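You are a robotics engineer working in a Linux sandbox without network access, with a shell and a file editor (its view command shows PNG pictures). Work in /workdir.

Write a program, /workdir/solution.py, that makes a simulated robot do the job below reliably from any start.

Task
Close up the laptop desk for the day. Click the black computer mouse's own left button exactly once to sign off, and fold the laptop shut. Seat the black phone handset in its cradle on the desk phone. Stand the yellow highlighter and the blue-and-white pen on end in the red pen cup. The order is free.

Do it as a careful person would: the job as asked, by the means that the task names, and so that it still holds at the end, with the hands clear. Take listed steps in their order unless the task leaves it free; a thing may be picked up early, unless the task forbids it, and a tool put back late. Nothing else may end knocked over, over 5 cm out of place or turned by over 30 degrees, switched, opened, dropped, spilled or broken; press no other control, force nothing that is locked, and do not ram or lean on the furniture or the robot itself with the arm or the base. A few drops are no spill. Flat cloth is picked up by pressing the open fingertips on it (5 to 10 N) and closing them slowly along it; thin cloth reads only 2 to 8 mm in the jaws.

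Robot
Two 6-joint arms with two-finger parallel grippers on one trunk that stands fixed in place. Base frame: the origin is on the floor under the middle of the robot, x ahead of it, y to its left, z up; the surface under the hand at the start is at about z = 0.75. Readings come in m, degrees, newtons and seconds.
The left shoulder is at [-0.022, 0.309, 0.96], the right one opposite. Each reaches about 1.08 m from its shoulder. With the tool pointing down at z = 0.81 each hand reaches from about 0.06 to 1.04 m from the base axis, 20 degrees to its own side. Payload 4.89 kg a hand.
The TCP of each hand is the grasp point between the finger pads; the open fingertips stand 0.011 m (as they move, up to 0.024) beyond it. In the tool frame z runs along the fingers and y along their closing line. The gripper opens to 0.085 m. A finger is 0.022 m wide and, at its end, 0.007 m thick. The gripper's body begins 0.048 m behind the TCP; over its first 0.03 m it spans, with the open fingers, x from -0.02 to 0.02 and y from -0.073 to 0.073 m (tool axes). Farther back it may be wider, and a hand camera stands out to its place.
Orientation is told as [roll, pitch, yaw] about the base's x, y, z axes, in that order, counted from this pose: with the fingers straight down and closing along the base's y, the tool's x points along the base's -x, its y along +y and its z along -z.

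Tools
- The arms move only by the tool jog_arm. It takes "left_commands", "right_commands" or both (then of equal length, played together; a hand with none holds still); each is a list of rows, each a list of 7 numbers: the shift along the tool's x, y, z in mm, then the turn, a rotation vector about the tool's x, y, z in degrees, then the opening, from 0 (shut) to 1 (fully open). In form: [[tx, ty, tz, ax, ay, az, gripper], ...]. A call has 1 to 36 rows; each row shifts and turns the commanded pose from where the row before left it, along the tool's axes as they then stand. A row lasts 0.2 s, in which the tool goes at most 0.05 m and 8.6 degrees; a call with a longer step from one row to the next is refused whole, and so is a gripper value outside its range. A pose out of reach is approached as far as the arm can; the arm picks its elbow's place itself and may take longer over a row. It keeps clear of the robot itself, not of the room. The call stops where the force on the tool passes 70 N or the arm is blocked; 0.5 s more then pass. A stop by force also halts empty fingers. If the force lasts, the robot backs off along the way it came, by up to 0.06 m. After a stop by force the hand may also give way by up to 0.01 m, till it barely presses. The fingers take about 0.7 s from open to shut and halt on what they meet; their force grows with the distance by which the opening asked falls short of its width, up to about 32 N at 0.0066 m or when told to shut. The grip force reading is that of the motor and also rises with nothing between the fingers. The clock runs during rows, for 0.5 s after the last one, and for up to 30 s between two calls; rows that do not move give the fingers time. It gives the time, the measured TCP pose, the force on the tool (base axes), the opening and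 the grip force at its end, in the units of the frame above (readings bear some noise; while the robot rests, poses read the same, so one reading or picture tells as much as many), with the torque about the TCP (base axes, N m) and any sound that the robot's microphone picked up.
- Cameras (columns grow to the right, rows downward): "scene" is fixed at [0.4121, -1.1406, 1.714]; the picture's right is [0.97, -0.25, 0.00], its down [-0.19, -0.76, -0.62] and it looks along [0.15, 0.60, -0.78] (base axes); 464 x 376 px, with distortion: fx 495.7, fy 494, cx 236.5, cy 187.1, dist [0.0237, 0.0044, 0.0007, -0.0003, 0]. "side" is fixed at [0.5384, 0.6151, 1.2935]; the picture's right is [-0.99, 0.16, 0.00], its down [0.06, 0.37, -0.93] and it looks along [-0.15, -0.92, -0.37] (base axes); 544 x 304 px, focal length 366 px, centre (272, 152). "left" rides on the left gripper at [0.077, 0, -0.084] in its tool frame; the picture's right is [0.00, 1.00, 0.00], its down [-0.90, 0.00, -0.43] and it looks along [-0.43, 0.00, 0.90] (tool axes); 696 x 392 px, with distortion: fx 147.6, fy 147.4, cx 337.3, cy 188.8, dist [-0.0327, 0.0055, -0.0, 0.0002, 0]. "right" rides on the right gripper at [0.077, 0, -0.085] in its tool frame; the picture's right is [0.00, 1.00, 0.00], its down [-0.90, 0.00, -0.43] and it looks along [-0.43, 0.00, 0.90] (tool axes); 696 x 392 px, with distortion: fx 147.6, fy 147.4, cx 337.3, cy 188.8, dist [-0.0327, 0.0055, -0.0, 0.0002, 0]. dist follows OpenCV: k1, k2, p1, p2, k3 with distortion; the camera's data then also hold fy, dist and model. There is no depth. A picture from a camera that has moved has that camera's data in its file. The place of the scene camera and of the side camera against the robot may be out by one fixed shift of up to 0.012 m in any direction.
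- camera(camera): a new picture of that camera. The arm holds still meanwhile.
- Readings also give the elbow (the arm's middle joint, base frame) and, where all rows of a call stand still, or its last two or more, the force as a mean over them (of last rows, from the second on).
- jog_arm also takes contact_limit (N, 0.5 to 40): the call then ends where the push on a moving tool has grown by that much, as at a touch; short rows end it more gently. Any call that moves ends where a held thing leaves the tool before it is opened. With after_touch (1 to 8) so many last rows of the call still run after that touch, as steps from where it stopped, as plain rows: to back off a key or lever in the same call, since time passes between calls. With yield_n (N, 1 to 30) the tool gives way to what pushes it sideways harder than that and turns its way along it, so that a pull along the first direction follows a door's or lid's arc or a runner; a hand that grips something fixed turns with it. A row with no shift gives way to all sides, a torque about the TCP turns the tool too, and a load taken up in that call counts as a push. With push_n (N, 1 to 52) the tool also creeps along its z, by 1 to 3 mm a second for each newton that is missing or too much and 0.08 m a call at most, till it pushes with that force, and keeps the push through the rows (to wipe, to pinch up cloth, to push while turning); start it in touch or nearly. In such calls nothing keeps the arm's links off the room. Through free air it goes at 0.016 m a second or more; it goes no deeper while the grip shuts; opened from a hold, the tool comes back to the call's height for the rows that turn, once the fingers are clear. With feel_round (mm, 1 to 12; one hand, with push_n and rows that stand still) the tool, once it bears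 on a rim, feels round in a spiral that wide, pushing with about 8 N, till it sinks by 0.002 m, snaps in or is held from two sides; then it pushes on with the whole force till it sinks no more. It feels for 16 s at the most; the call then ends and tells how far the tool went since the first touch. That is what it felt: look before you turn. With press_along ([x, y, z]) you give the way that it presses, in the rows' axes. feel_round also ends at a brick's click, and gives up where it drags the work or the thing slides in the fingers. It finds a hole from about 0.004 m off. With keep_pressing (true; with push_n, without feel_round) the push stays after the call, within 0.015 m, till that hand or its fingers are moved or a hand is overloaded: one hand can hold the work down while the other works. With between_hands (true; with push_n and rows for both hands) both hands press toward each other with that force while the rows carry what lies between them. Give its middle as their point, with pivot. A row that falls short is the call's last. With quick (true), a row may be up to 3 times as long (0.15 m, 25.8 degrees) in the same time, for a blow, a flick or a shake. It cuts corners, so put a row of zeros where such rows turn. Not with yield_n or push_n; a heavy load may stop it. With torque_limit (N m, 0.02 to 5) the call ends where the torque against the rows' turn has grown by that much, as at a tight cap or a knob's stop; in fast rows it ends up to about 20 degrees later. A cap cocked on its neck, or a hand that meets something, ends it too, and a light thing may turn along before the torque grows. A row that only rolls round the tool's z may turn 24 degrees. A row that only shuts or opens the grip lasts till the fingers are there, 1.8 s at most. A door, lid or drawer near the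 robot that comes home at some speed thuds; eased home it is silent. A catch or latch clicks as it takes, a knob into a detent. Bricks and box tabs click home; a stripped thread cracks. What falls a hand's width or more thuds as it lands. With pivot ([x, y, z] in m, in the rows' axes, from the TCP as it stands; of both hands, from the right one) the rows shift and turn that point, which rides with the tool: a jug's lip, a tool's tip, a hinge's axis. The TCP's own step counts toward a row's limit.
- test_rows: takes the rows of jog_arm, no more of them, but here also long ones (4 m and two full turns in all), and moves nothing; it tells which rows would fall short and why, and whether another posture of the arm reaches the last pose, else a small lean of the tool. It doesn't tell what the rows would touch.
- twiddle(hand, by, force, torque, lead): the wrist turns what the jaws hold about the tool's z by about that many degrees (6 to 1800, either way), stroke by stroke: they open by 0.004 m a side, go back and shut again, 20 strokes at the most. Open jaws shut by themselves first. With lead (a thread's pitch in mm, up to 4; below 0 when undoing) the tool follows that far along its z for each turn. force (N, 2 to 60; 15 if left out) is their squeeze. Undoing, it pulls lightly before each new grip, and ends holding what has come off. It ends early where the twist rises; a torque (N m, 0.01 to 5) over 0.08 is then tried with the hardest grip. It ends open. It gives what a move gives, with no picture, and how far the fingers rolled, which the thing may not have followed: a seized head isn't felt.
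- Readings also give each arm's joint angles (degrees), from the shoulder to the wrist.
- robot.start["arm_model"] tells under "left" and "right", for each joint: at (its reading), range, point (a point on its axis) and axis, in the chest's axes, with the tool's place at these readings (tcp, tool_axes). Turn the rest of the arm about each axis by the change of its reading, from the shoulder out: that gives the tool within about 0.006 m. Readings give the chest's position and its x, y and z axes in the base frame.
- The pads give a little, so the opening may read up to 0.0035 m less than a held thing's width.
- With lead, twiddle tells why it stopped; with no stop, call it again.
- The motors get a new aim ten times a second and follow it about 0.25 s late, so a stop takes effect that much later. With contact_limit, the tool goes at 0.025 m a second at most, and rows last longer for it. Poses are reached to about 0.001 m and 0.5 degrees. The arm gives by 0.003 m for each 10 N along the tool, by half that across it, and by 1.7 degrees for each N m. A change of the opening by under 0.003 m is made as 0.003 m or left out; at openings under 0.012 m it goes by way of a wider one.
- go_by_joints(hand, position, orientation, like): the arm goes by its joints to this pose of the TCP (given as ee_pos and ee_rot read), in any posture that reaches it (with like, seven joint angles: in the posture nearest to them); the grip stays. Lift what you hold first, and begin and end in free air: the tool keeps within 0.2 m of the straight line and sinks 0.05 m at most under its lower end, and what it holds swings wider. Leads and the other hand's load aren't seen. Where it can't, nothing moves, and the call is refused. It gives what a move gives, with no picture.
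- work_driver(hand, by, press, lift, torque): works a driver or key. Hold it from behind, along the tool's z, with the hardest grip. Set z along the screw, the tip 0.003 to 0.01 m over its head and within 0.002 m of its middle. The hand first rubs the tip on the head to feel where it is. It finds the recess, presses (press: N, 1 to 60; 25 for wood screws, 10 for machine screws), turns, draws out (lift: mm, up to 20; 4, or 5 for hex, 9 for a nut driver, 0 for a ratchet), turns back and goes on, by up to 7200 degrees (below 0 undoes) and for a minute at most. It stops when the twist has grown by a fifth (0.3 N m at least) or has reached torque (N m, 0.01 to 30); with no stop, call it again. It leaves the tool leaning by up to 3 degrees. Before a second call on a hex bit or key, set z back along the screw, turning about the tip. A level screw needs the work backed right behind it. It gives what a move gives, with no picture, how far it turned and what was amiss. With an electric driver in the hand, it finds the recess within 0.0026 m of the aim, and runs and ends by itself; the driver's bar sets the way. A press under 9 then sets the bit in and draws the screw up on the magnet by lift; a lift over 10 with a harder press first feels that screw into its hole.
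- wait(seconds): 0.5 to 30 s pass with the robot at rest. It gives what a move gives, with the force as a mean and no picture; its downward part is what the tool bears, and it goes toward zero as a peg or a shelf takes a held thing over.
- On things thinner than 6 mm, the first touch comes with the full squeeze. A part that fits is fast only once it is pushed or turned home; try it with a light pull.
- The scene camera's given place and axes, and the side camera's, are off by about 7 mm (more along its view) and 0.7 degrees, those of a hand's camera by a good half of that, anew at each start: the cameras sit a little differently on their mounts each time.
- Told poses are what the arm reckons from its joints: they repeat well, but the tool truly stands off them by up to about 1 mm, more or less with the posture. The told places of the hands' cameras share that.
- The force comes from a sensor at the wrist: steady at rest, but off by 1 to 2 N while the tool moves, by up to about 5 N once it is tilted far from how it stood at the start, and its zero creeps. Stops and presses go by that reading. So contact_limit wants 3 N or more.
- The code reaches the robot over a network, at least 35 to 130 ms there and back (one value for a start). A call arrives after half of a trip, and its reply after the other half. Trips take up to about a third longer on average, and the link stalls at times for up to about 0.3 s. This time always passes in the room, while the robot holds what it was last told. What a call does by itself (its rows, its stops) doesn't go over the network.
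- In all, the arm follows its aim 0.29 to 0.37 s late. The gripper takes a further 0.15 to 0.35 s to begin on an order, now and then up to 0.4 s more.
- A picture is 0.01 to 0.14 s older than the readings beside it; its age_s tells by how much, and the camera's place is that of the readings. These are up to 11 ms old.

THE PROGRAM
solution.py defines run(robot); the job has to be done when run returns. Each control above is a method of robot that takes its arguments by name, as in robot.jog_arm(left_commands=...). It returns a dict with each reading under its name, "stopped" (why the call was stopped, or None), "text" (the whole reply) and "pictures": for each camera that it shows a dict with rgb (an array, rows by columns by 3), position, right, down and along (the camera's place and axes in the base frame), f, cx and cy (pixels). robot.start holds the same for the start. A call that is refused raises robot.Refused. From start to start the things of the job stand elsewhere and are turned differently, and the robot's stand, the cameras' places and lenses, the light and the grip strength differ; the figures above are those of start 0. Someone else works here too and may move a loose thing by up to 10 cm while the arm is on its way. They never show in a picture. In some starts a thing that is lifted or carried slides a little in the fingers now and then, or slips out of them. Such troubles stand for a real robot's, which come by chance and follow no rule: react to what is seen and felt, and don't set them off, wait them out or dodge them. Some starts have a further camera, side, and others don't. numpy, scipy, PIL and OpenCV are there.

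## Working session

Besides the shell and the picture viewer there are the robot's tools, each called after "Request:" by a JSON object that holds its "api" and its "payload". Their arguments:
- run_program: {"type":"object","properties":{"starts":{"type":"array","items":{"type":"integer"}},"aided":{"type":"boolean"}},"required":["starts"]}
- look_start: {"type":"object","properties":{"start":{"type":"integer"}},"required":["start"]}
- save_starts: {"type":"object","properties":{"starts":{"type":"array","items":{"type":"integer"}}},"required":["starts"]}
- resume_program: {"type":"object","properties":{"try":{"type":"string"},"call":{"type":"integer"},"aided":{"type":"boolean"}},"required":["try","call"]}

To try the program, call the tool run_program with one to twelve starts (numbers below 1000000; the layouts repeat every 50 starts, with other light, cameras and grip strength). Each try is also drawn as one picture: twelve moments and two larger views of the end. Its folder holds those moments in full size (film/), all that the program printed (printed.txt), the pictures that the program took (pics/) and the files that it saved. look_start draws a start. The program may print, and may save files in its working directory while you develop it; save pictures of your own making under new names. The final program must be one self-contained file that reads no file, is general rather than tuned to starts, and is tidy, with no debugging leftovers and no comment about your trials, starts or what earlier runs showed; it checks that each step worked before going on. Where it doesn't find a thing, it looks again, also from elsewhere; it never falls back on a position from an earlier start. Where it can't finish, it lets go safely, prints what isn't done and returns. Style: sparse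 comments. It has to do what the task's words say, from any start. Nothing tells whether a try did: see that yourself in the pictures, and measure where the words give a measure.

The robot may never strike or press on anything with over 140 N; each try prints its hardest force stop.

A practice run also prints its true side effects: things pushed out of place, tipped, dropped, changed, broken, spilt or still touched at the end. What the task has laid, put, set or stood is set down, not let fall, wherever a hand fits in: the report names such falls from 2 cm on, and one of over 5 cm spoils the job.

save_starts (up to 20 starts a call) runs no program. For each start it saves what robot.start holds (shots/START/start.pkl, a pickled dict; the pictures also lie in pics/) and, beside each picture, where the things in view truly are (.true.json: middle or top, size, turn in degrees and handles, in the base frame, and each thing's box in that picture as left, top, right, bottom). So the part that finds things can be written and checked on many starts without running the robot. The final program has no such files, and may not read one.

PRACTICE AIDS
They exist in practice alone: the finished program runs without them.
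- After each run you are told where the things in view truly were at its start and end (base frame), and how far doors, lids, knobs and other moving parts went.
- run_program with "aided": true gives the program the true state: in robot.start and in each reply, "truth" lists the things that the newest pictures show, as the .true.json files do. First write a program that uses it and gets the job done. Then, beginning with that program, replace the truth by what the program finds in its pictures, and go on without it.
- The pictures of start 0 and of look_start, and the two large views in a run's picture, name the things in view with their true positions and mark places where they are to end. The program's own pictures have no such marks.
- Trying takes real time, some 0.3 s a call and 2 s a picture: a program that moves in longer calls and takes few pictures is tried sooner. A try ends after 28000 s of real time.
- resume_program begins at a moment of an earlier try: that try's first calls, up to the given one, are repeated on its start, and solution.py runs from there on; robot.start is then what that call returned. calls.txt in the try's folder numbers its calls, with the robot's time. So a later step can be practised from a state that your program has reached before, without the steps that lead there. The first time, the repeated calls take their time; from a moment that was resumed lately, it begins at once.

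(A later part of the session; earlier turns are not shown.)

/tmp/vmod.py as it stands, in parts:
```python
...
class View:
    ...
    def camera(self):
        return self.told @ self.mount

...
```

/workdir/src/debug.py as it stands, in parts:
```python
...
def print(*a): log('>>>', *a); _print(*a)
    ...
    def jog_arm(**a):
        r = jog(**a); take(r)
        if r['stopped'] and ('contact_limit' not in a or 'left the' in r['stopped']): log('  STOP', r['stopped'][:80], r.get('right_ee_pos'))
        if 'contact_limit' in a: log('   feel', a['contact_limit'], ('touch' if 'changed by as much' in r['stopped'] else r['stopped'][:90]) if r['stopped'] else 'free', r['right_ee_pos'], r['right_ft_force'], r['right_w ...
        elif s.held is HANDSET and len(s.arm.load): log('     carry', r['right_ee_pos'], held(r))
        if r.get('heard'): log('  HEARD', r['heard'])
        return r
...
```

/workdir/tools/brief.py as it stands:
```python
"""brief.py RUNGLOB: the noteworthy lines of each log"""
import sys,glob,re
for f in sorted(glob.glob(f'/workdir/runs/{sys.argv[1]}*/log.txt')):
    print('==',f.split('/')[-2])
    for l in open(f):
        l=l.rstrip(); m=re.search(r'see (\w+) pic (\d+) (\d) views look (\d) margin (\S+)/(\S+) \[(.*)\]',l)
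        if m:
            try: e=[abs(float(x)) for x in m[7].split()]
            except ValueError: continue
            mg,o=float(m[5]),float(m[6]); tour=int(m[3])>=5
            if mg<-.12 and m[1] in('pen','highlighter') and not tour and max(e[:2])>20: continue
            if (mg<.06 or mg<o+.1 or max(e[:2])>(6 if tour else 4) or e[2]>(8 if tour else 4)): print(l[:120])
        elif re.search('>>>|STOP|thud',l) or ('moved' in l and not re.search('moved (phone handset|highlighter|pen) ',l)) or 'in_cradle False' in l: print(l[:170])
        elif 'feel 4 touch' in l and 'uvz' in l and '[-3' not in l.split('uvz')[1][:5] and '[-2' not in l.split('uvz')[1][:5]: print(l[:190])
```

Request:
{"api": "run_program", "payload": {"starts": [172,120,451,509,563,614,677,735], "aided": true}}

```text
start 172: the program ran to its end; ended at 339 s after 202 calls; force stops 0; side effects: none; picture: runs/017_start172/film.png
truly, at the start (base frame, m): computer mouse left key middle [0.457, -0.577, 0.784], slid to -0.0 (shut 0.0, open 0.002); phone handset middle [0.658, -0.701, 0.825], turned 2.0 degrees; phone cradle top [0.889, -0.853, 0.762], turned -140.0 degrees; laptop lid middle [0.916, -0.56, 0.879], turned to 75.0 degrees (shut 0.0, open 125.0); highlighter middle [0.414, -0.369, 0.758], turned 178.0 degrees; pen cup middle [0.329, -0.081, 0.803], turned -129.0 degrees; pen middle [0.41, -0.06, 0.755], turned -180.0 degrees; task lamp head middle [0.763, -0.675, 1.356], turned to -0.0 degrees (shut -30.0, open 40.0); laser copier power key middle [0.606, -0.825, 0.988], slid to -0.0 (shut 0.0, open 0.003); computer mouse right key middle [0.468, -0.597, 0.784], slid to -0.0 (shut 0.0, open 0.002)
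truly, at the end (base frame, m): computer mouse left key middle [0.457, -0.577, 0.784], slid to -0.0 (shut 0.0, open 0.002); phone handset middle [0.886, -0.853, 0.837], turned 40.0 degrees; phone cradle top [0.889, -0.853, 0.762], turned -140.0 degrees; laptop lid middle [0.835, -0.56, 0.775], turned to -0.0 degrees (shut 0.0, open 125.0); highlighter middle [0.328, -0.078, 0.799], turned -180.0 degrees; pen cup middle [0.329, -0.081, 0.803], turned -129.0 degrees; pen middle [0.359, -0.082, 0.824], turned 90.0 degrees; highlighter cap middle [0.328, -0.078, 0.768], turned -180.0 degrees; keyboard alt key middle [0.536, -0.043, 0.767], slid to -0.0 (shut 0.0, open 0.003); keyboard ctrl key middle [0.526, -0.012, 0.767], slid to -0.0 (shut 0.0, open 0.003); keyboard space key middle [0.56, -0.121, 0.767], slid to -0.0 (shut 0.0, open 0.003); keyboard x key middle [0.561, -0.055, 0.768], slid to -0.0 (shut 0.0, open 0.003); keyboard z key middle [0.555, -0.037, 0.768], slid to -0.0 (shut 0.0, open 0.003); keyboard c key middle [0.567, -0.073, 0.768], slid to -0.0 (shut 0.0, open 0.003); keyboard shift key middle [0.547, -0.007, 0.768], slid to -0.0 (shut 0.0, open 0.003); keyboard v key middle [0.572, -0.091, 0.768], slid to -0.0 (shut 0.0, open 0.003)
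truly, parts that move: computer mouse left key slides from 0 (shut) to 2 (open) mm: -0 at the start, -0 to -0 on the way, -0 at the end; laptop lid turns from 0 (shut) to 125 (open) degrees: 75 at the start, -0 to 75 on the way, -0 at the end; task lamp head turns from -30 (shut) to 40 (open) degrees: -0 at the start, -0 to -0 on the way, -0 at the end; laser copier power key slides from 0 (shut) to 3 (open) mm: -0 at the start, -0 to -0 on the way, -0 at the end; computer mouse right key slides from 0 (shut) to 2 (open) mm: -0 at the start, -0 to -0 on the way, -0 at the end; desk stapler arm turns from 0 (shut) to 8 (open) degrees: -0 at the start, -0 to -0 on the way, -0 at the end; keyboard pad plus key slides from 0 (shut) to 3 (open) mm: -0 at the start, -0 to -0 on the way, -0 at the end; keyboard pad point key slides from 0 (shut) to 3 (open) mm: -0 at the start, -0 to -0 on the way, -0 at the end
Setback: it slipped out of the fingers
All done.

start 120: the program ran to its end; ended at 319 s after 186 calls; force stops 0; side effects: none; picture: runs/017_start120/film.png
truly, at the start (base frame, m): computer mouse left key middle [0.457, -0.578, 0.784], slid to -0.0 (shut 0.0, open 0.002); phone handset middle [0.579, -0.617, 0.825], turned -63.0 degrees; phone cradle top [0.889, -0.854, 0.762], turned -140.0 degrees; laptop lid middle [0.916, -0.56, 0.879], turned to 75.0 degrees (shut 0.0, open 125.0); highlighter middle [0.413, -0.369, 0.758], turned 178.0 degrees; pen cup middle [0.331, -0.174, 0.803], turned -3.0 degrees; pen middle [0.41, -0.06, 0.755], turned 180.0 degrees; laser copier power key middle [0.606, -0.825, 0.988], slid to -0.0 (shut 0.0, open 0.003); computer mouse right key middle [0.468, -0.597, 0.784], slid to -0.0 (shut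 0.0, open 0.002); computer mouse middle [0.44, -0.6, 0.771], turned -60.0 degrees; mouse mat middle [0.435, -0.56, 0.751], turned -80.0 degrees; keyboard ctrl key middle [0.526, -0.012, 0.767], slid to -0.0 (shut 0.0, open 0.003); keyboard alt key middle [0.536, -0.044, 0.767], slid to -0.0 (shut 0.0, open 0.003); keyboard shift key middle [0.547, -0.008, 0.768], slid to -0.0 (shut 0.0, open 0.003); keyboard z key middle [0.555, -0.037, 0.768], slid to -0.0 (shut 0.0, open 0.003); keyboard x key middle [0.561, -0.055, 0.768], slid to -0.0 (shut 0.0, open 0.003)
truly, at the end (base frame, m): computer mouse left key middle [0.457, -0.578, 0.784], slid to -0.0 (shut 0.0, open 0.002); phone handset middle [0.886, -0.854, 0.837], turned -140.0 degrees; phone cradle top [0.889, -0.854, 0.762], turned -140.0 degrees; laptop lid middle [0.835, -0.56, 0.775], turned to -0.0 degrees (shut 0.0, open 125.0); highlighter middle [0.342, -0.187, 0.799], turned -45.0 degrees; pen cup middle [0.331, -0.174, 0.803], turned -3.0 degrees; pen middle [0.316, -0.149, 0.824], turned -151.0 degrees; highlighter cap middle [0.336, -0.181, 0.77], turned -45.0 degrees; keyboard space key middle [0.56, -0.121, 0.767], slid to -0.0 (shut 0.0, open 0.003); keyboard right alt key middle [0.583, -0.198, 0.767], slid to -0.0 (shut 0.0, open 0.003); keyboard right ctrl key middle [0.593, -0.23, 0.767], slid to -0.0 (shut 0.0, open 0.003); keyboard alt key middle [0.536, -0.044, 0.767], slid to -0.0 (shut 0.0, open 0.003); keyboard n key middle [0.583, -0.128, 0.768], slid to -0.0 (shut 0.0, open 0.003); keyboard m key middle [0.589, -0.146, 0.768], slid to -0.0 (shut 0.0, open 0.003); keyboard b key middle [0.578, -0.109, 0.768], slid to -0.0 (shut 0.0, open 0.003); keyboard comma key middle [0.594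, -0.164, 0.768], slid to -0.0 (shut 0.0, open 0.003)
truly, parts that move: computer mouse left key slides from 0 (shut) to 2 (open) mm: -0 at the start, -0 to -0 on the way, -0 at the end; laptop lid turns from 0 (shut) to 125 (open) degrees: 75 at the start, -0 to 75 on the way, -0 at the end; laser copier power key slides from 0 (shut) to 3 (open) mm: -0 at the start, -0 to -0 on the way, -0 at the end; computer mouse right key slides from 0 (shut) to 2 (open) mm: -0 at the start, -0 to -0 on the way, -0 at the end; keyboard ctrl key slides from 0 (shut) to 3 (open) mm: -0 at the start, -0 to -0 on the way, -0 at the end; keyboard alt key slides from 0 (shut) to 3 (open) mm: -0 at the start, -0 to -0 on the way, -0 at the end; keyboard shift key slides from 0 (shut) to 3 (open) mm: -0 at the start, -0 to -0 on the way, -0 at the end; keyboard z key slides from 0 (shut) to 3 (open) mm: -0 at the start, -0 to -0 on the way, -0 at the end
Setback: the laptop has moved
All done.

start 451: the program ran to its end; ended at 309 s after 179 calls; force stops 0; side effects: none; picture: runs/017_start451/film.png
truly, at the start (base frame, m): computer mouse left key middle [0.457, -0.577, 0.784], slid to -0.0 (shut 0.0, open 0.002); phone handset middle [0.64, -0.671, 0.825], turned 103.0 degrees; phone cradle top [0.889, -0.853, 0.762], turned -140.0 degrees; laptop lid middle [0.916, -0.56, 0.879], turned to 75.0 degrees (shut 0.0, open 125.0); highlighter middle [0.414, -0.369, 0.758], turned 178.0 degrees; pen cup middle [0.337, -0.273, 0.803], turned 89.0 degrees; pen middle [0.41, -0.06, 0.755], turned -180.0 degrees; highlighter cap middle [0.383, -0.368, 0.758], turned 178.0 degrees; computer mouse right key middle [0.468, -0.597, 0.784], slid to -0.0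 (shut 0.0, open 0.002); mouse mat middle [0.435, -0.56, 0.751], turned -80.0 degrees; computer mouse middle [0.44, -0.6, 0.771], turned -60.0 degrees; keyboard alt key middle [0.536, -0.043, 0.767], slid to -0.0 (shut 0.0, open 0.003); keyboard ctrl key middle [0.526, -0.012, 0.767], slid to -0.0 (shut 0.0, open 0.003); keyboard z key middle [0.555, -0.037, 0.768], slid to -0.0 (shut 0.0, open 0.003); keyboard shift key middle [0.547, -0.007, 0.768], slid to -0.0 (shut 0.0, open 0.003); keyboard x key middle [0.561, -0.055, 0.768], slid to -0.0 (shut 0.0, open 0.003)
truly, at the end (base frame, m): computer mouse left key middle [0.457, -0.577, 0.784], slid to -0.0 (shut 0.0, open 0.002); phone handset middle [0.888, -0.856, 0.837], turned 39.0 degrees; phone cradle top [0.889, -0.853, 0.762], turned -140.0 degrees; laptop lid middle [0.835, -0.56, 0.775], turned to -0.0 degrees (shut 0.0, open 125.0); highlighter middle [0.342, -0.292, 0.799], turned -87.0 degrees; pen cup middle [0.338, -0.275, 0.803], turned 92.0 degrees; pen middle [0.332, -0.246, 0.824], turned -176.0 degrees; highlighter cap middle [0.342, -0.284, 0.77], turned -87.0 degrees; mouse mat middle [0.435, -0.56, 0.751], turned -80.0 degrees; keyboard right ctrl key middle [0.593, -0.23, 0.767], slid to -0.0 (shut 0.0, open 0.003); keyboard right alt key middle [0.583, -0.198, 0.767], slid to -0.0 (shut 0.0, open 0.003); keyboard left key middle [0.604, -0.266, 0.767], slid to -0.0 (shut 0.0, open 0.003); keyboard down key middle [0.61, -0.285, 0.767], slid to -0.0 (shut 0.0, open 0.003); keyboard right key middle [0.615, -0.303, 0.767], slid to -0.0 (shut 0.0, open 0.003); computer mouse middle [0.44, -0.6, 0.771], turned -60.0 degrees; keyboard space key middle [0.56, -0.121, 0.767], slid to -0.0 (shut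 0.0, open 0.003)
truly, parts that move: computer mouse left key slides from 0 (shut) to 2 (open) mm: -0 at the start, -0 to -0 on the way, -0 at the end; laptop lid turns from 0 (shut) to 125 (open) degrees: 75 at the start, -0 to 75 on the way, -0 at the end; computer mouse right key slides from 0 (shut) to 2 (open) mm: -0 at the start, -0 to -0 on the way, -0 at the end; keyboard alt key slides from 0 (shut) to 3 (open) mm: -0 at the start, -0 to -0 on the way, -0 at the end; keyboard ctrl key slides from 0 (shut) to 3 (open) mm: -0 at the start, -0 to -0 on the way, -0 at the end; keyboard z key slides from 0 (shut) to 3 (open) mm: -0 at the start, -0 to -0 on the way, -0 at the end; keyboard shift key slides from 0 (shut) to 3 (open) mm: -0 at the start, -0 to -0 on the way, -0 at the end; keyboard x key slides from 0 (shut) to 3 (open) mm: -0 at the start, -0 to -0 on the way, -0 at the end
All done.

start 509: the program ran to its end; ended at 302 s after 178 calls; force stops 0; side effects: none; picture: runs/017_start509/film.png
truly, at the start (base frame, m): computer mouse left key middle [0.407, -0.527, 0.784], slid to -0.0 (shut 0.0, open 0.002); phone handset middle [0.555, -0.6, 0.825], turned -53.0 degrees; phone cradle top [0.839, -0.803, 0.762], turned -140.0 degrees; laptop lid middle [0.866, -0.51, 0.879], turned to 75.0 degrees (shut 0.0, open 125.0); highlighter middle [0.364, -0.319, 0.758], turned 178.0 degrees; pen cup middle [0.27, -0.171, 0.803], turned -22.0 degrees; pen middle [0.36, -0.01, 0.755], turned -180.0 degrees; laser copier power key middle [0.556, -0.775, 0.988], slid to -0.0 (shut 0.0, open 0.003); keyboard space key middle [0.51, -0.071, 0.767], slid to -0.0 (shut 0.0, open 0.003); keyboard v key middle [0.522, -0.041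, 0.768], slid to -0.0 (shut 0.0, open 0.003); keyboard b key middle [0.528, -0.059, 0.768], slid to -0.0 (shut 0.0, open 0.003); keyboard c key middle [0.517, -0.023, 0.768], slid to -0.0 (shut 0.0, open 0.003); keyboard n key middle [0.533, -0.077, 0.768], slid to -0.0 (shut 0.0, open 0.003); computer mouse right key middle [0.418, -0.547, 0.784], slid to -0.0 (shut 0.0, open 0.002); keyboard x key middle [0.511, -0.005, 0.768], slid to -0.0 (shut 0.0, open 0.003); keyboard g key middle [0.545, -0.046, 0.769], slid to -0.0 (shut 0.0, open 0.003)
truly, at the end (base frame, m): computer mouse left key middle [0.407, -0.527, 0.784], slid to -0.0 (shut 0.0, open 0.002); phone handset middle [0.838, -0.806, 0.837], turned -140.0 degrees; phone cradle top [0.839, -0.803, 0.762], turned -140.0 degrees; laptop lid middle [0.785, -0.51, 0.775], turned to -0.0 degrees (shut 0.0, open 125.0); highlighter middle [0.279, -0.186, 0.799], turned -60.0 degrees; pen cup middle [0.27, -0.172, 0.803], turned -22.0 degrees; pen middle [0.249, -0.151, 0.824], turned -135.0 degrees; highlighter cap middle [0.275, -0.179, 0.77], turned -60.0 degrees; keyboard right alt key middle [0.533, -0.148, 0.767], slid to -0.0 (shut 0.0, open 0.003); keyboard right ctrl key middle [0.543, -0.18, 0.767], slid to -0.0 (shut 0.0, open 0.003); keyboard space key middle [0.51, -0.071, 0.767], slid to -0.0 (shut 0.0, open 0.003); keyboard left key middle [0.554, -0.216, 0.767], slid to -0.0 (shut 0.0, open 0.003); keyboard down key middle [0.56, -0.235, 0.767], slid to -0.0 (shut 0.0, open 0.003); keyboard point key middle [0.55, -0.132, 0.768], slid to -0.0 (shut 0.0, open 0.003); keyboard comma key middle [0.544, -0.114, 0.768], slid to -0.0 (shut 0.0, open 0.003); keyboard slash key middle [0.555, -0.15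, 0.768], slid to -0.0 (shut 0.0, open 0.003)
truly, parts that move: computer mouse left key slides from 0 (shut) to 2 (open) mm: -0 at the start, -0 to -0 on the way, -0 at the end; laptop lid turns from 0 (shut) to 125 (open) degrees: 75 at the start, -0 to 75 on the way, -0 at the end; laser copier power key slides from 0 (shut) to 3 (open) mm: -0 at the start, -0 to -0 on the way, -0 at the end; keyboard space key slides from 0 (shut) to 3 (open) mm: -0 at the start, -0 to -0 on the way, -0 at the end; keyboard v key slides from 0 (shut) to 3 (open) mm: -0 at the start, -0 to -0 on the way, -0 at the end; keyboard b key slides from 0 (shut) to 3 (open) mm: -0 at the start, -0 to -0 on the way, -0 at the end; keyboard c key slides from 0 (shut) to 3 (open) mm: -0 at the start, -0 to -0 on the way, -0 at the end; keyboard n key slides from 0 (shut) to 3 (open) mm: -0 at the start, -0 to -0 on the way, -0 at the end
All done.

start 563: the program ran to its end; ended at 346 s after 206 calls; force stops 0; side effects: none; picture: runs/017_start563/film.png
truly, at the start (base frame, m): computer mouse left key middle [0.407, -0.528, 0.784], slid to -0.0 (shut 0.0, open 0.002); phone handset middle [0.584, -0.54, 0.825], turned -3.0 degrees; phone cradle top [0.839, -0.804, 0.762], turned -140.0 degrees; laptop lid middle [0.866, -0.51, 0.879], turned to 75.0 degrees (shut 0.0, open 125.0); highlighter middle [0.363, -0.319, 0.758], turned 178.0 degrees; pen cup middle [0.337, -0.16, 0.803], turned -98.0 degrees; pen middle [0.36, -0.01, 0.755], turned 180.0 degrees; computer mouse right key middle [0.418, -0.547, 0.784], slid to -0.0 (shut 0.0, open 0.002); keyboard c key middle [0.517, -0.023, 0.768], slid to -0.0 (shut 0.0, open 0.003); keyboard v key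 middle [0.522, -0.041, 0.768], slid to -0.0 (shut 0.0, open 0.003); keyboard x key middle [0.511, -0.005, 0.768], slid to -0.0 (shut 0.0, open 0.003); keyboard alt key middle [0.486, 0.006, 0.767], slid to -0.0 (shut 0.0, open 0.003); keyboard space key middle [0.51, -0.071, 0.767], slid to -0.0 (shut 0.0, open 0.003); computer mouse middle [0.39, -0.55, 0.771], turned -60.0 degrees; keyboard z key middle [0.505, 0.013, 0.768], slid to -0.0 (shut 0.0, open 0.003); keyboard f key middle [0.539, -0.028, 0.769], slid to -0.0 (shut 0.0, open 0.003)
truly, at the end (base frame, m): computer mouse left key middle [0.407, -0.528, 0.784], slid to -0.0 (shut 0.0, open 0.002); phone handset middle [0.839, -0.807, 0.837], turned 39.0 degrees; phone cradle top [0.839, -0.804, 0.762], turned -140.0 degrees; laptop lid middle [0.785, -0.51, 0.775], turned to -0.0 degrees (shut 0.0, open 125.0); highlighter middle [0.347, -0.173, 0.799], turned -45.0 degrees; pen cup middle [0.337, -0.16, 0.803], turned -98.0 degrees; pen middle [0.329, -0.132, 0.824], turned -45.0 degrees; highlighter cap middle [0.341, -0.167, 0.77], turned -45.0 degrees; keyboard right alt key middle [0.533, -0.148, 0.767], slid to -0.0 (shut 0.0, open 0.003); keyboard right ctrl key middle [0.543, -0.18, 0.767], slid to -0.0 (shut 0.0, open 0.003); keyboard space key middle [0.51, -0.071, 0.767], slid to -0.0 (shut 0.0, open 0.003); keyboard left key middle [0.554, -0.217, 0.767], slid to -0.0 (shut 0.0, open 0.003); keyboard point key middle [0.55, -0.132, 0.768], slid to -0.0 (shut 0.0, open 0.003); keyboard comma key middle [0.544, -0.114, 0.768], slid to -0.0 (shut 0.0, open 0.003); keyboard slash key middle [0.555, -0.15, 0.768], slid to -0.0 (shut 0.0, open 0.003); keyboard down key middle [0.56, -0.235, 0.767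], slid to -0.0 (shut 0.0, open 0.003)
truly, parts that move: computer mouse left key slides from 0 (shut) to 2 (open) mm: -0 at the start, -0 to -0 on the way, -0 at the end; laptop lid turns from 0 (shut) to 125 (open) degrees: 75 at the start, -0 to 75 on the way, -0 at the end; computer mouse right key slides from 0 (shut) to 2 (open) mm: -0 at the start, -0 to -0 on the way, -0 at the end; keyboard c key slides from 0 (shut) to 3 (open) mm: -0 at the start, -0 to -0 on the way, -0 at the end; keyboard v key slides from 0 (shut) to 3 (open) mm: -0 at the start, -0 to -0 on the way, -0 at the end; keyboard x key slides from 0 (shut) to 3 (open) mm: -0 at the start, -0 to -0 on the way, -0 at the end; keyboard alt key slides from 0 (shut) to 3 (open) mm: -0 at the start, -0 to -0 on the way, -0 at the end; keyboard space key slides from 0 (shut) to 3 (open) mm: -0 at the start, -0 to -0 on the way, -0 at the end
Setback: it slipped out of the fingers
All done.

start 614: the program ran to its end; ended at 385 s after 227 calls; force stops 0; side effects: none; picture: runs/017_start614/film.png
truly, at the start (base frame, m): computer mouse left key middle [0.407, -0.528, 0.784], slid to -0.0 (shut 0.0, open 0.002); phone handset middle [0.619, -0.69, 0.825], turned -16.0 degrees; phone cradle top [0.839, -0.804, 0.762], turned -140.0 degrees; laptop lid middle [0.866, -0.51, 0.879], turned to 75.0 degrees (shut 0.0, open 125.0); highlighter middle [0.363, -0.319, 0.758], turned 178.0 degrees; pen cup middle [0.296, -0.202, 0.803], turned -45.0 degrees; pen middle [0.36, -0.01, 0.755], turned 180.0 degrees; task lamp head middle [0.712, -0.625, 1.356], turned to -0.0 degrees (shut -30.0, open 40.0); laser copier power key middle [0.556, -0.775, 0.988], slid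 to -0.0 (shut 0.0, open 0.003); laser copier scan key middle [0.388, -0.909, 0.988], slid to -0.0 (shut 0.0, open 0.003); keyboard alt key middle [0.486, 0.006, 0.767], slid to -0.0 (shut 0.0, open 0.003); keyboard ctrl key middle [0.476, 0.038, 0.767], slid to -0.0 (shut 0.0, open 0.003); keyboard z key middle [0.505, 0.013, 0.768], slid to -0.0 (shut 0.0, open 0.003); keyboard shift key middle [0.497, 0.042, 0.768], slid to -0.0 (shut 0.0, open 0.003); keyboard x key middle [0.511, -0.005, 0.768], slid to -0.0 (shut 0.0, open 0.003); keyboard c key middle [0.517, -0.023, 0.768], slid to -0.0 (shut 0.0, open 0.003)
truly, at the end (base frame, m): computer mouse left key middle [0.407, -0.528, 0.784], slid to -0.0 (shut 0.0, open 0.002); phone handset middle [0.837, -0.805, 0.837], turned 40.0 degrees; phone cradle top [0.839, -0.804, 0.762], turned -140.0 degrees; laptop lid middle [0.785, -0.51, 0.775], turned to -0.0 degrees (shut 0.0, open 125.0); highlighter middle [0.297, -0.211, 0.799], turned -75.0 degrees; pen cup middle [0.296, -0.202, 0.803], turned -45.0 degrees; pen middle [0.28, -0.178, 0.824], turned -143.0 degrees; highlighter cap middle [0.297, -0.211, 0.768], turned -75.0 degrees; keyboard right alt key middle [0.533, -0.148, 0.767], slid to -0.0 (shut 0.0, open 0.003); keyboard right ctrl key middle [0.543, -0.18, 0.767], slid to -0.0 (shut 0.0, open 0.003); keyboard left key middle [0.554, -0.217, 0.767], slid to -0.0 (shut 0.0, open 0.003); keyboard space key middle [0.51, -0.071, 0.767], slid to -0.0 (shut 0.0, open 0.003); keyboard down key middle [0.56, -0.235, 0.767], slid to -0.0 (shut 0.0, open 0.003); mouse mat middle [0.385, -0.51, 0.751], turned -80.0 degrees; keyboard point key middle [0.55, -0.132, 0.768], slid to -0.0 (shut 0.0, open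 0.003); keyboard slash key middle [0.555, -0.15, 0.768], slid to -0.0 (shut 0.0, open 0.003)
truly, parts that move: computer mouse left key slides from 0 (shut) to 2 (open) mm: -0 at the start, -0 to -0 on the way, -0 at the end; laptop lid turns from 0 (shut) to 125 (open) degrees: 75 at the start, -0 to 75 on the way, -0 at the end; task lamp head turns from -30 (shut) to 40 (open) degrees: -0 at the start, -0 to -0 on the way, -0 at the end; laser copier power key slides from 0 (shut) to 3 (open) mm: -0 at the start, -0 to -0 on the way, -0 at the end; laser copier scan key slides from 0 (shut) to 3 (open) mm: -0 at the start, -0 to -0 on the way, -0 at the end; keyboard alt key slides from 0 (shut) to 3 (open) mm: -0 at the start, -0 to -0 on the way, -0 at the end; keyboard ctrl key slides from 0 (shut) to 3 (open) mm: -0 at the start, -0 to -0 on the way, -0 at the end; keyboard z key slides from 0 (shut) to 3 (open) mm: -0 at the start, -0 to -0 on the way, -0 at the end
Setback: the laptop has moved
Setback: it slipped out of the fingers
All done.

start 677: the program ran to its end; ended at 303 s after 180 calls; force stops 0; side effects: none; picture: runs/017_start677/film.png
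truly, at the start (base frame, m): computer mouse left key middle [0.407, -0.528, 0.784], slid to -0.0 (shut 0.0, open 0.002); phone handset middle [0.553, -0.527, 0.825], turned 75.0 degrees; phone cradle top [0.839, -0.804, 0.762], turned -140.0 degrees; laptop lid middle [0.866, -0.51, 0.879], turned to 75.0 degrees (shut 0.0, open 125.0); highlighter middle [0.363, -0.319, 0.758], turned 178.0 degrees; pen cup middle [0.304, -0.205, 0.803], turned -157.0 degrees; pen middle [0.36, -0.01, 0.755], turned 180.0 degrees; task lamp head middle [0.712, -0.625, 1.356], turned to -0.0 degrees (shut -30.0, open 40.0); laser copier power key middle [0.556, -0.775, 0.988], slid to -0.0 (shut 0.0, open 0.003); keyboard c key middle [0.517, -0.023, 0.768], slid to -0.0 (shut 0.0, open 0.003); keyboard x key middle [0.511, -0.005, 0.768], slid to -0.0 (shut 0.0, open 0.003); keyboard alt key middle [0.486, 0.006, 0.767], slid to -0.0 (shut 0.0, open 0.003); keyboard v key middle [0.522, -0.041, 0.768], slid to -0.0 (shut 0.0, open 0.003); keyboard z key middle [0.505, 0.013, 0.768], slid to -0.0 (shut 0.0, open 0.003); keyboard d key middle [0.534, -0.01, 0.769], slid to -0.0 (shut 0.0, open 0.003); keyboard space key middle [0.51, -0.071, 0.767], slid to -0.0 (shut 0.0, open 0.003)
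truly, at the end (base frame, m): computer mouse left key middle [0.407, -0.528, 0.784], slid to -0.0 (shut 0.0, open 0.002); phone handset middle [0.837, -0.805, 0.837], turned 40.0 degrees; phone cradle top [0.839, -0.804, 0.762], turned -140.0 degrees; laptop lid middle [0.785, -0.51, 0.775], turned to -0.0 degrees (shut 0.0, open 125.0); highlighter middle [0.312, -0.22, 0.799], turned -59.0 degrees; pen cup middle [0.304, -0.205, 0.803], turned -157.0 degrees; pen middle [0.289, -0.18, 0.824], turned -151.0 degrees; highlighter cap middle [0.307, -0.213, 0.77], turned -59.0 degrees; keyboard right alt key middle [0.533, -0.148, 0.767], slid to -0.0 (shut 0.0, open 0.003); keyboard right ctrl key middle [0.543, -0.18, 0.767], slid to -0.0 (shut 0.0, open 0.003); keyboard left key middle [0.554, -0.217, 0.767], slid to -0.0 (shut 0.0, open 0.003); keyboard space key middle [0.51, -0.071, 0.767], slid to -0.0 (shut 0.0, open 0.003); keyboard down key middle [0.56, -0.235, 0.767], slid to -0.0 (shut 0.0, open 0.003); mouse mat middle [0.385, -0.51, 0.751], turned -80.0 degrees; keyboard right key middle [0.565, -0.253, 0.767], slid to -0.0 (shut 0.0, open 0.003); keyboard slash key middle [0.555, -0.15, 0.768], slid to -0.0 (shut 0.0, open 0.003)
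truly, parts that move: computer mouse left key slides from 0 (shut) to 2 (open) mm: -0 at the start, -0 to -0 on the way, -0 at the end; laptop lid turns from 0 (shut) to 125 (open) degrees: 75 at the start, -0 to 75 on the way, -0 at the end; task lamp head turns from -30 (shut) to 40 (open) degrees: -0 at the start, -0 to -0 on the way, -0 at the end; laser copier power key slides from 0 (shut) to 3 (open) mm: -0 at the start, -0 to -0 on the way, -0 at the end; keyboard c key slides from 0 (shut) to 3 (open) mm: -0 at the start, -0 to -0 on the way, -0 at the end; keyboard x key slides from 0 (shut) to 3 (open) mm: -0 at the start, -0 to -0 on the way, -0 at the end; keyboard alt key slides from 0 (shut) to 3 (open) mm: -0 at the start, -0 to -0 on the way, -0 at the end; keyboard v key slides from 0 (shut) to 3 (open) mm: -0 at the start, -0 to -0 on the way, -0 at the end
All done.

start 735: the program ran to its end; ended at 331 s after 189 calls; force stops 0; side effects: none; picture: runs/017_start735/film.png
truly, at the start (base frame, m): computer mouse left key middle [0.407, -0.578, 0.784], slid to -0.0 (shut 0.0, open 0.002); phone handset middle [0.543, -0.522, 0.825], turned -92.0 degrees; phone cradle top [0.839, -0.854, 0.762], turned -140.0 degrees; laptop lid middle [0.866, -0.56, 0.879], turned to 75.0 degrees (shut 0.0, open 125.0); highlighter middle [0.363, -0.369, 0.758], turned 178.0 degrees; pen cup middle [0.363, -0.212, 0.803], turned 108.0 degrees; pen middle [0.36, -0.06, 0.755], turned 180.0 degrees; keyboard alt key middle [0.486, -0.044, 0.767], slid to -0.0 (shut 0.0, open 0.003); keyboard z key middle [0.505, -0.037, 0.768], slid to -0.0 (shut 0.0, open 0.003); keyboard x key middle [0.511, -0.055, 0.768], slid to -0.0 (shut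 0.0, open 0.003); keyboard ctrl key middle [0.476, -0.012, 0.767], slid to -0.0 (shut 0.0, open 0.003); keyboard shift key middle [0.497, -0.008, 0.768], slid to -0.0 (shut 0.0, open 0.003); keyboard a key middle [0.523, -0.023, 0.769], slid to -0.0 (shut 0.0, open 0.003); keyboard caps key middle [0.515, 0.002, 0.769], slid to -0.0 (shut 0.0, open 0.003); keyboard v key middle [0.522, -0.091, 0.768], slid to -0.0 (shut 0.0, open 0.003); keyboard q key middle [0.541, -0.012, 0.77], slid to -0.0 (shut 0.0, open 0.003)
truly, at the end (base frame, m): computer mouse left key middle [0.407, -0.578, 0.784], slid to -0.0 (shut 0.0, open 0.002); phone handset middle [0.835, -0.853, 0.837], turned -140.0 degrees; phone cradle top [0.839, -0.854, 0.762], turned -140.0 degrees; laptop lid middle [0.785, -0.56, 0.775], turned to -0.0 degrees (shut 0.0, open 125.0); highlighter middle [0.376, -0.224, 0.799], turned -45.0 degrees; pen cup middle [0.363, -0.212, 0.803], turned 109.0 degrees; pen middle [0.354, -0.184, 0.824], turned -165.0 degrees; highlighter cap middle [0.37, -0.218, 0.77], turned -45.0 degrees; keyboard right alt key middle [0.533, -0.198, 0.767], slid to -0.0 (shut 0.0, open 0.003); keyboard right ctrl key middle [0.543, -0.23, 0.767], slid to -0.0 (shut 0.0, open 0.003); keyboard space key middle [0.51, -0.121, 0.767], slid to -0.0 (shut 0.0, open 0.003); keyboard left key middle [0.554, -0.267, 0.767], slid to -0.0 (shut 0.0, open 0.003); keyboard comma key middle [0.544, -0.164, 0.768], slid to -0.0 (shut 0.0, open 0.003); keyboard point key middle [0.55, -0.182, 0.768], slid to -0.0 (shut 0.0, open 0.003); keyboard m key middle [0.539, -0.146, 0.768], slid to -0.0 (shut 0.0, open 0.003); keyboard slash key middle [0.555, -0.2, 0.768], slid to -0.0 (shut 0.0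, open 0.003)
truly, parts that move: computer mouse left key slides from 0 (shut) to 2 (open) mm: -0 at the start, -0 to -0 on the way, -0 at the end; laptop lid turns from 0 (shut) to 125 (open) degrees: 75 at the start, -0 to 75 on the way, -0 at the end; keyboard alt key slides from 0 (shut) to 3 (open) mm: -0 at the start, -0 to -0 on the way, -0 at the end; keyboard z key slides from 0 (shut) to 3 (open) mm: -0 at the start, -0 to -0 on the way, -0 at the end; keyboard x key slides from 0 (shut) to 3 (open) mm: -0 at the start, -0 to -0 on the way, -0 at the end; keyboard ctrl key slides from 0 (shut) to 3 (open) mm: -0 at the start, -0 to -0 on the way, -0 at the end; keyboard shift key slides from 0 (shut) to 3 (open) mm: -0 at the start, -0 to -0 on the way, -0 at the end; keyboard a key slides from 0 (shut) to 3 (open) mm: -0 at the start, -0 to -0 on the way, -0 at the end
Setback: the mouse has moved
All done.
```

```bash
cd /workdir && python3 tools/brief.py 017; grep -h HEARD runs/017_*/log.txt | cut -c7- | sort | uniq -c; grep -h "see phone" runs/017_*/log.txt | grep "1 views"
```

```text
== 017_start120
  148 >>> Setback: the laptop has moved
  199  see cup pic 30 1 views look 0 margin 0.38/-0.43 [0.9 4.1 0.4]
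  247  see highlighter pic 36 1 views look 0 margin -0.22/-0.26 [ -8.3   3.7 -44.1]
  250  see highlighter pic 38 1 views look 0 margin -0.19/-0.26 [-10.5  -2.3  -0.4]
  311  see highlighter pic 46 1 views look 0 margin -0.20/-0.25 [-10.3  -3.3   6.4]
  315  see highlighter pic 48 1 views look 0 margin -0.15/-0.25 [-10.4  -1.4  -2.4]
  319 >>> All done.
== 017_start172
   28  see mouse pic 7 7 views look 0 margin 0.13/0.04 [-1.7  1.1 -1. ]
  208   STOP stopped in row 4 (right hand): the held thing left the tool; the commanded pose  [0.4494, -0.3702, 0.8326]
  208   HEARD thud
  208 >>> Setback: it slipped out of the fingers
  223  see highlighter pic 33 1 views look 1 margin 0.43/-0.17 [ 4.4 -5.7 89.5]
  339 >>> All done.
== 017_start451
  308 >>> All done.
== 017_start509
  302 >>> All done.
== 017_start563
   95    feel 4 touch [0.8498, -0.7947, 0.8962] [-1.2, -0.8, 1.4] 0.046 in hand [17.7 -1.  54.9] tilt 6 | uvz [2.2 7.3 2. ] yaw 0.0 q 57.7
  266   STOP stopped in row 7 (right hand): the held thing left the tool; the commanded pose  [0.3047, 0.0753, 0.9132]
  266   HEARD thud
  266 >>> Setback: it slipped out of the fingers
  284  see pen pic 43 1 views look 0 margin 0.32/-0.17 [  -0.9    0.4 -179.8]
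  287  see pen pic 44 1 views look 0 margin 0.33/-0.15 [  -0.6    0.1 -179.7]
  296  see cup pic 47 1 views look 0 margin 0.07/-0.50 [0.9 4.4 0.5]
  346 >>> All done.
== 017_start614
   94    feel 4 touch [0.8469, -0.7912, 0.9307] [-0.6, 1.2, 0.2] 0.046 in hand [18.4 -0.8 57.4] tilt 7 | uvz [-0.6  7.  34. ] yaw 0.0 q 58.3
   99    feel 4 touch [0.8503, -0.7945, 0.9332] [-0.2, 0.8, 0.4] 0.046 in hand [19.4 -0.2 59.6] tilt 7 | uvz [ 4.3  8.2 34. ] yaw 0.0 q 57.4
  163 >>> Setback: the laptop has moved
  300   STOP stopped in row 5 (right hand): the held thing left the tool; the commanded pose  [0.3187, 0.0609, 0.8973]
  300 >>> Setback: it slipped out of the fingers
  385 >>> All done.
== 017_start677
  299  see highlighter pic 45 1 views look 0 margin -0.23/-0.26 [-10.7   2.6  -3.7]
  303  see highlighter pic 47 1 views look 0 margin -0.24/-0.24 [-10.5   3.5  -9.9]
  303 >>> All done.
== 017_start735
  130 >>> Setback: the mouse has moved
  331 >>> All done.
      8   HEARD click
      2   HEARD thud
   49  see phone pic 8 1 views look 0 margin 0.40/-0.07 [-0.1  1.9  0.2]
   50  see phone pic 8 1 views look 0 margin 0.37/-0.23 [-1.  -1.3  0.4]
   51  see phone pic 8 1 views look 0 margin 0.37/-0.13 [2.7 1.4 0.6]
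   49  see phone pic 8 1 views look 0 margin 0.36/-0.10 [ 2.7 -0.3  0.7]
   51  see phone pic 8 1 views look 0 margin 0.31/-0.25 [ 2.5  2.3 -0.1]
   51  see phone pic 8 1 views look 0 margin 0.31/-0.10 [0.3 1.1 0.3]
   49  see phone pic 8 1 views look 0 margin 0.34/-0.13 [0.1 1.3 0.6]
   50  see phone pic 8 1 views look 0 margin 0.33/-0.06 [-1.9  0.5  0.8]
```

```bash
cd /workdir && sed -n '/picked handset/,/in_cradle/p' runs/017_start614/log.txt | cut -c1-200; sed -n '/picked pen/,$p' runs/017_start614/log.txt | cut -c1-180 | head -24;  sed -n '/picked pen/,$p' runs/017_start563/log.txt | cut -c1-180 | head -14
```

```text
   82  picked handset width 0.046 axis tilt 20 [ 0.5 -0.1  0.2]
   85      carry [0.8236, -0.754, 0.9704] in hand [17.8 -1.  57.2] tilt 6 | uvz [-45.2  13.1  74. ] yaw 0.0 q 63.4
   89    feel 4 touch [0.8284, -0.7687, 0.9318] [-0.1, 0.3, 0.2] 0.046 in hand [18.1 -0.5 57.4] tilt 6 | uvz [-31.2   7.9  35. ] yaw 0.0 q 63.6
   90      carry [0.8284, -0.7681, 0.9371] in hand [18.1 -0.3 56.7] tilt 6 | uvz [-32.    8.6  41. ] yaw 0.0 q 63.2
   91      carry [0.8466, -0.7905, 0.9381] in hand [17.8  0.1 56.9] tilt 7 | uvz [-0.7  8.5 42. ] yaw 0.0 q 58.4
   94    feel 4 touch [0.8469, -0.7912, 0.9307] [-0.6, 1.2, 0.2] 0.046 in hand [18.4 -0.8 57.4] tilt 7 | uvz [-0.6  7.  34. ] yaw 0.0 q 58.3
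   94      carry [0.8469, -0.7913, 0.9373] in hand [18.3 -0.8 57. ] tilt 7 | uvz [-0.6  7.  41. ] yaw 0.0 q 57.8
   96      carry [0.8495, -0.7942, 0.9386] in hand [18.1 -0.5 57.4] tilt 7 | uvz [ 3.6  7.4 42. ] yaw 0.0 q 56.7
   96      carry [0.8486, -0.7931, 0.9382] in hand [18.8  0.  59.8] tilt 7 | uvz [ 2.8  8.1 39. ] yaw 0.0 q 57.6
   97      carry [0.8498, -0.7935, 0.9372] in hand [19.2  0.2 59.7] tilt 7 | uvz [ 3.5  8.8 38. ] yaw 0.0 q 57.4
   99    feel 4 touch [0.8503, -0.7945, 0.9332] [-0.2, 0.8, 0.4] 0.046 in hand [19.4 -0.2 59.6] tilt 7 | uvz [ 4.3  8.2 34. ] yaw 0.0 q 57.4
  100      carry [0.8501, -0.7946, 0.9371] in hand [19.2 -0.  59.6] tilt 7 | uvz [ 4.3  8.2 38. ] yaw 0.0 q 57.1
  101      carry [0.8437, -0.787, 0.9385] in hand [18.1  0.1 59.3] tilt 7 | uvz [-5.   8.1 40. ] yaw 0.0 q 59.0
  102      carry [0.8447, -0.7871, 0.9376] in hand [18.2 -0.3 59.5] tilt 7 | uvz [-3.6  8.2 39. ] yaw 0.0 q 59.4
  108    feel 4 free [0.846, -0.7913, 0.9018] [-0.7, 0.3, -0.9] 0.046 in hand [18.4 -0.1 59.4] tilt 6 | uvz [-2.   6.9  3. ] yaw 0.0 q 58.8
  110    feel 4 touch [0.8462, -0.7911, 0.9013] [-0.8, -0.2, 0.5] 0.046 in hand [18.6 -0.3 60. ] tilt 6 | uvz [-2.   6.9  2. ] yaw 0.0 q 58.8
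  110      carry [0.8462, -0.7911, 0.9013] in hand [18.6 -0.3 60. ] tilt 6 | uvz [-2.   6.9  2. ] yaw 0.0 q 58.8
  112   moved phone handset [0.843, -0.798, 0.839] -> [0.84, -0.802, 0.838] 40.0 40.0 3 tcp [0.8462, -0.7911, 0.9013]
  114   moved phone handset [0.84, -0.802, 0.838] -> [0.837, -0.805, 0.837] 40.0 40.0 0 tcp [0.8326, -0.7771, 0.9561]
  118  in_cradle True pic 14 {'centre': [0.837, -0.805, 0.837], 'tilt': 0}
  297  picked pen width 0.0103 axis tilt 50 [0.  0.6 0.5]
  300   STOP stopped in row 5 (right hand): the held thing left the tool; the commanded pose  [0.3187, 0.0609, 0.8973]
  300 >>> Setback: it slipped out of the fingers
  312  see cup pic 44 1 views look 0 margin 0.47/-0.75 [-0.8 -0.3 -0.3]
  313  see highlighter pic 45 1 views look 0 margin -0.25/-0.25 [ 88.6  60.1 -12.2]
  313  in_cup pen False pic 45 90
  319  see pen pic 46 1 views look 0 margin 0.33/-0.12 [ 1.8 -0.5 -0.3]
  322  see pen pic 47 1 views look 0 margin 0.33/-0.12 [ 1.4 -0.6 -0.5]
  323  see cup pic 48 1 views look 0 margin 0.45/-0.19 [1.3 2.3 0.1]
  330  see cup pic 49 1 views look 0 margin 0.47/-0.45 [-0.8  2.2 -0.2]
  333  see cup pic 50 1 views look 0 margin 0.46/-0.08 [-0.8  3.5 -0.1]
  338    feel 5 free [0.3541, 0.0786, 0.7829] [0.4, 0.7, -1.0] 0.034 
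  342    feel 3 touch [0.3537, 0.0803, 0.7753] [-0.1, 0.8, -0.5] 0.034 
  346  picked pen width 0.0103 axis tilt 50 [ 0.1 -0.5  0.4]
  352  see cup pic 52 1 views look 0 margin 0.37/-0.50 [-0.9  0.1  0. ]
  358    feel 3 free [0.291, -0.194, 0.8986] [1.2, -1.8, -0.4] 0.0103 in hand [27.5  0.2 52. ] tilt 6
  362    feel 3 free [0.2914, -0.1941, 0.881] [1.1, -1.7, 1.9] 0.0103 in hand [27.7  0.5 52.4] tilt 6
  364   moved pen [0.283, -0.18, 0.824] -> [0.28, -0.178, 0.824] -143.0 -143.0 9 tcp [0.2913, -0.1941, 0.8801]
  376  see cup pic 53 1 views look 0 margin 0.39/-0.76 [-0.6 -0.1 -0.2]
  377  see highlighter pic 54 1 views look 0 margin -0.31/-0.32 [ 31.8  53.  130.3]
  377  see pen pic 54 1 views look 0 margin -0.32/-0.36 [ 76.3 -19.3 158.9]
  377  in_cup pen True pic 54 9
  380  see cup pic 55 1 views look 0 margin 0.39/-0.75 [-0.6 -0.4  0.4]
  381  see highlighter pic 56 1 views look 0 margin -0.31/-0.37 [86.8 -3.3  7. ]
  263  picked pen width 0.0104 axis tilt 50 [0.1 0.1 0.6]
  266   STOP stopped in row 7 (right hand): the held thing left the tool; the commanded pose  [0.3047, 0.0753, 0.9132]
  266   HEARD thud
  266 >>> Setback: it slipped out of the fingers
  277  see cup pic 41 1 views look 0 margin 0.47/-0.76 [ 0.4 -0.2  0.3]
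  278  see highlighter pic 42 1 views look 1 margin -0.27/-0.27 [-25.7  35.3  81. ]
  278  in_cup pen False pic 42 90
  284  see pen pic 43 1 views look 0 margin 0.32/-0.17 [  -0.9    0.4 -179.8]
  287  see pen pic 44 1 views look 0 margin 0.33/-0.15 [  -0.6    0.1 -179.7]
  288  see cup pic 45 1 views look 0 margin 0.45/0.08 [ 1.3 -0.6  0. ]
  294  see cup pic 46 1 views look 0 margin 0.43/-0.50 [ 0.8  3.4 -0.4]
  296  see cup pic 47 1 views look 0 margin 0.07/-0.50 [0.9 4.4 0.5]
  302    feel 5 free [0.3349, 0.1206, 0.7833] [0.5, 0.0, 1.0] 0.0333 
  304    feel 3 touch [0.335, 0.1202, 0.7758] [0.4, -0.1, 1.2] 0.0333 
```

View /workdir/runs/017_start614/film.png

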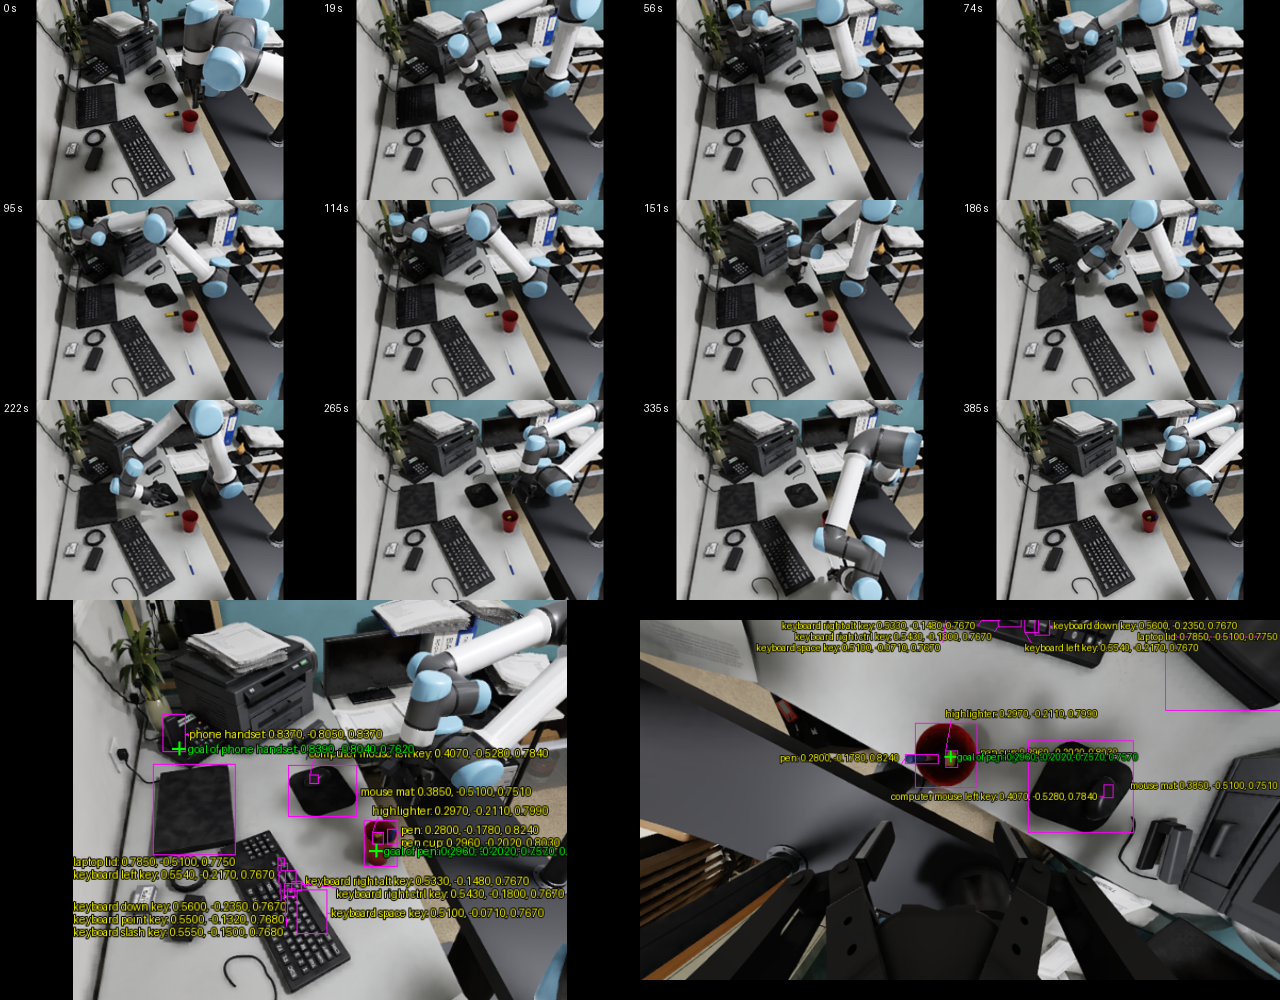

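```bash
cd /workdir && grep -n -B6 -A3 "HEARD click" runs/017_start451/log.txt | cut -c1-160; grep -n "after_touch" runs/017_start451/calls.txt | cut -c1-200; sed -n 68,78p runs/017_start451/calls.txt | cut -c1-160; cat src/probe.py | head -30
```

```text
22-   97   moved phone handset [0.895, -0.849, 0.841] -> [0.892, -0.853, 0.838] 38.0 39.0 3 tcp [0.9001, -0.8449, 0.8935]
23-   99   moved phone handset [0.892, -0.853, 0.838] -> [0.888, -0.856, 0.837] 39.0 39.0 0 tcp [0.8871, -0.8303, 0.9484]
24-  103  in_cradle True pic 14 {'centre': [0.888, -0.856, 0.837], 'tilt': 0}
25-  121  see mouse pic 17 3 views look 0 margin 0.41/0.11 [ 1.1 -1.4  0. ]
26-  131    feel 4 free [0.4692, -0.5627, 0.8162] [-0.1, -0.3, 0.3] 0.0 
27-  135    feel 4 free [0.469, -0.5623, 0.8374] [0.0, 0.2, -0.8] 0.0 
28:  135   HEARD click
29-  144  see laptop pic 20 2 views look 0 margin 0.31/-0.21 [-0.5  0.8  0.1]
30-  144  lid 75 75.0
31-  149    feel 8 free [0.9312, -0.5591, 1.0009] [1.6, -1.3, 1.5] 0.0 
68 129.2 s camera
69 131.1 s jog_arm
70 134.7 s jog_arm
71 135.8 s jog_arm
72 139.2 s jog_arm
73 140.1 s jog_arm
74 140.1 s camera
75 142.7 s jog_arm
76 143.6 s jog_arm
77 143.7 s camera
78 146.3 s jog_arm


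def run(robot):
    job = Job(robot); arm, desk = job.arm, job.desk
    desk.mount = np.array(MOUNT)
    phone = placed(.839, -.854, DESK, -50)
    arm.obstacles.update(furniture=furniture(phone), phone=PHONE.solids(phone), handset=HANDSET.solids(placed(.585, -.681, .825, 65)),
                         lid=[Box(lid_frame(placed(.784, -.56, DESK, 0), 75), (-0.22, -0.175, -0.006), (0, 0.175, 0.006))])
    arm.obstacles['leaves'] = [Box(pose(), (.78, -1.2, .9), (.98, -.86, 1.2))]
    aim = np.array([.88, -.91, 1.05])
    for cam in ((.88, -.74, 1.12), (.74, -.84, 1.14), (.84, -.76, 1.22), (.84, -.76, 1.0), (.72, -.78, 1.04), (.70, -.70, 1.22), (.90, -.66, 1.10)):
        ways = [pose(R, cam - R @ CAMERA) for R in (pointing(h, t, r) for h in range(-120, 30, 10) for t in range(0, 111, 10) for r in range(0, 360, 30))]
        def seen(T):
            p = apply(np.linalg.inv(T), aim) - CAMERA
            x, y, z = p @ (0, 1, 0), p @ (-.9, 0, -.43), p @ (-.43, 0, .9)
            return z > 0 and abs(x / z) < 1.2 and -.8 < y / z < -.1
        ways = [T for T in ways if seen(T)]
        room = arm.clearance(ways); ways = [T for T, r in zip(ways, room) if r > .025]
        for i in np.argsort(arm.swing(arm.pose, ways))[:6] if ways else []:
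            if arm.reach(ways[i], 0.02): desk.look(); log('look', STATE['n'], cam); break
MOUNT = [[0.9999935364960568, -0.00312152181521211, 0.0017841153736497994, 0.0011534994669025918], [0.0031191124255472, 0.9999942220622565, 0.0013516581591495208, 0.0012397802780292797], [-0.001788324295572738, -0.0013460845662711185, 0.9999974949731395, -0.004989003710537278], [0.0, 0.0, 0.0, 1.0]]
```

```bash
cd /workdir && cat > solution.py <<'E'
def run(robot):
    def show(r):
        print(r['right_ee_pos'], r['right_ft_force'], r.get('heard'), r.get('stopped') and r['stopped'][:30], [(t['name'][15:], t.get('now'), t['centre']) for t in r.get('truth') or [] if 'mouse' in t['name'] and 'key' in t['name']])
    show(robot.start)
    show(robot.jog_arm(right_commands=[[0, 0, 1.5, 0, 0, 0, 0]] * 12, contact_limit=4))
    show(robot.camera(camera='right') | {'right_ee_pos': 0, 'right_ft_force': 0})
    show(robot.jog_arm(right_commands=[[0, 0, -10, 0, 0, 0, 0]] * 3))
E
```

```text
(no output)
```

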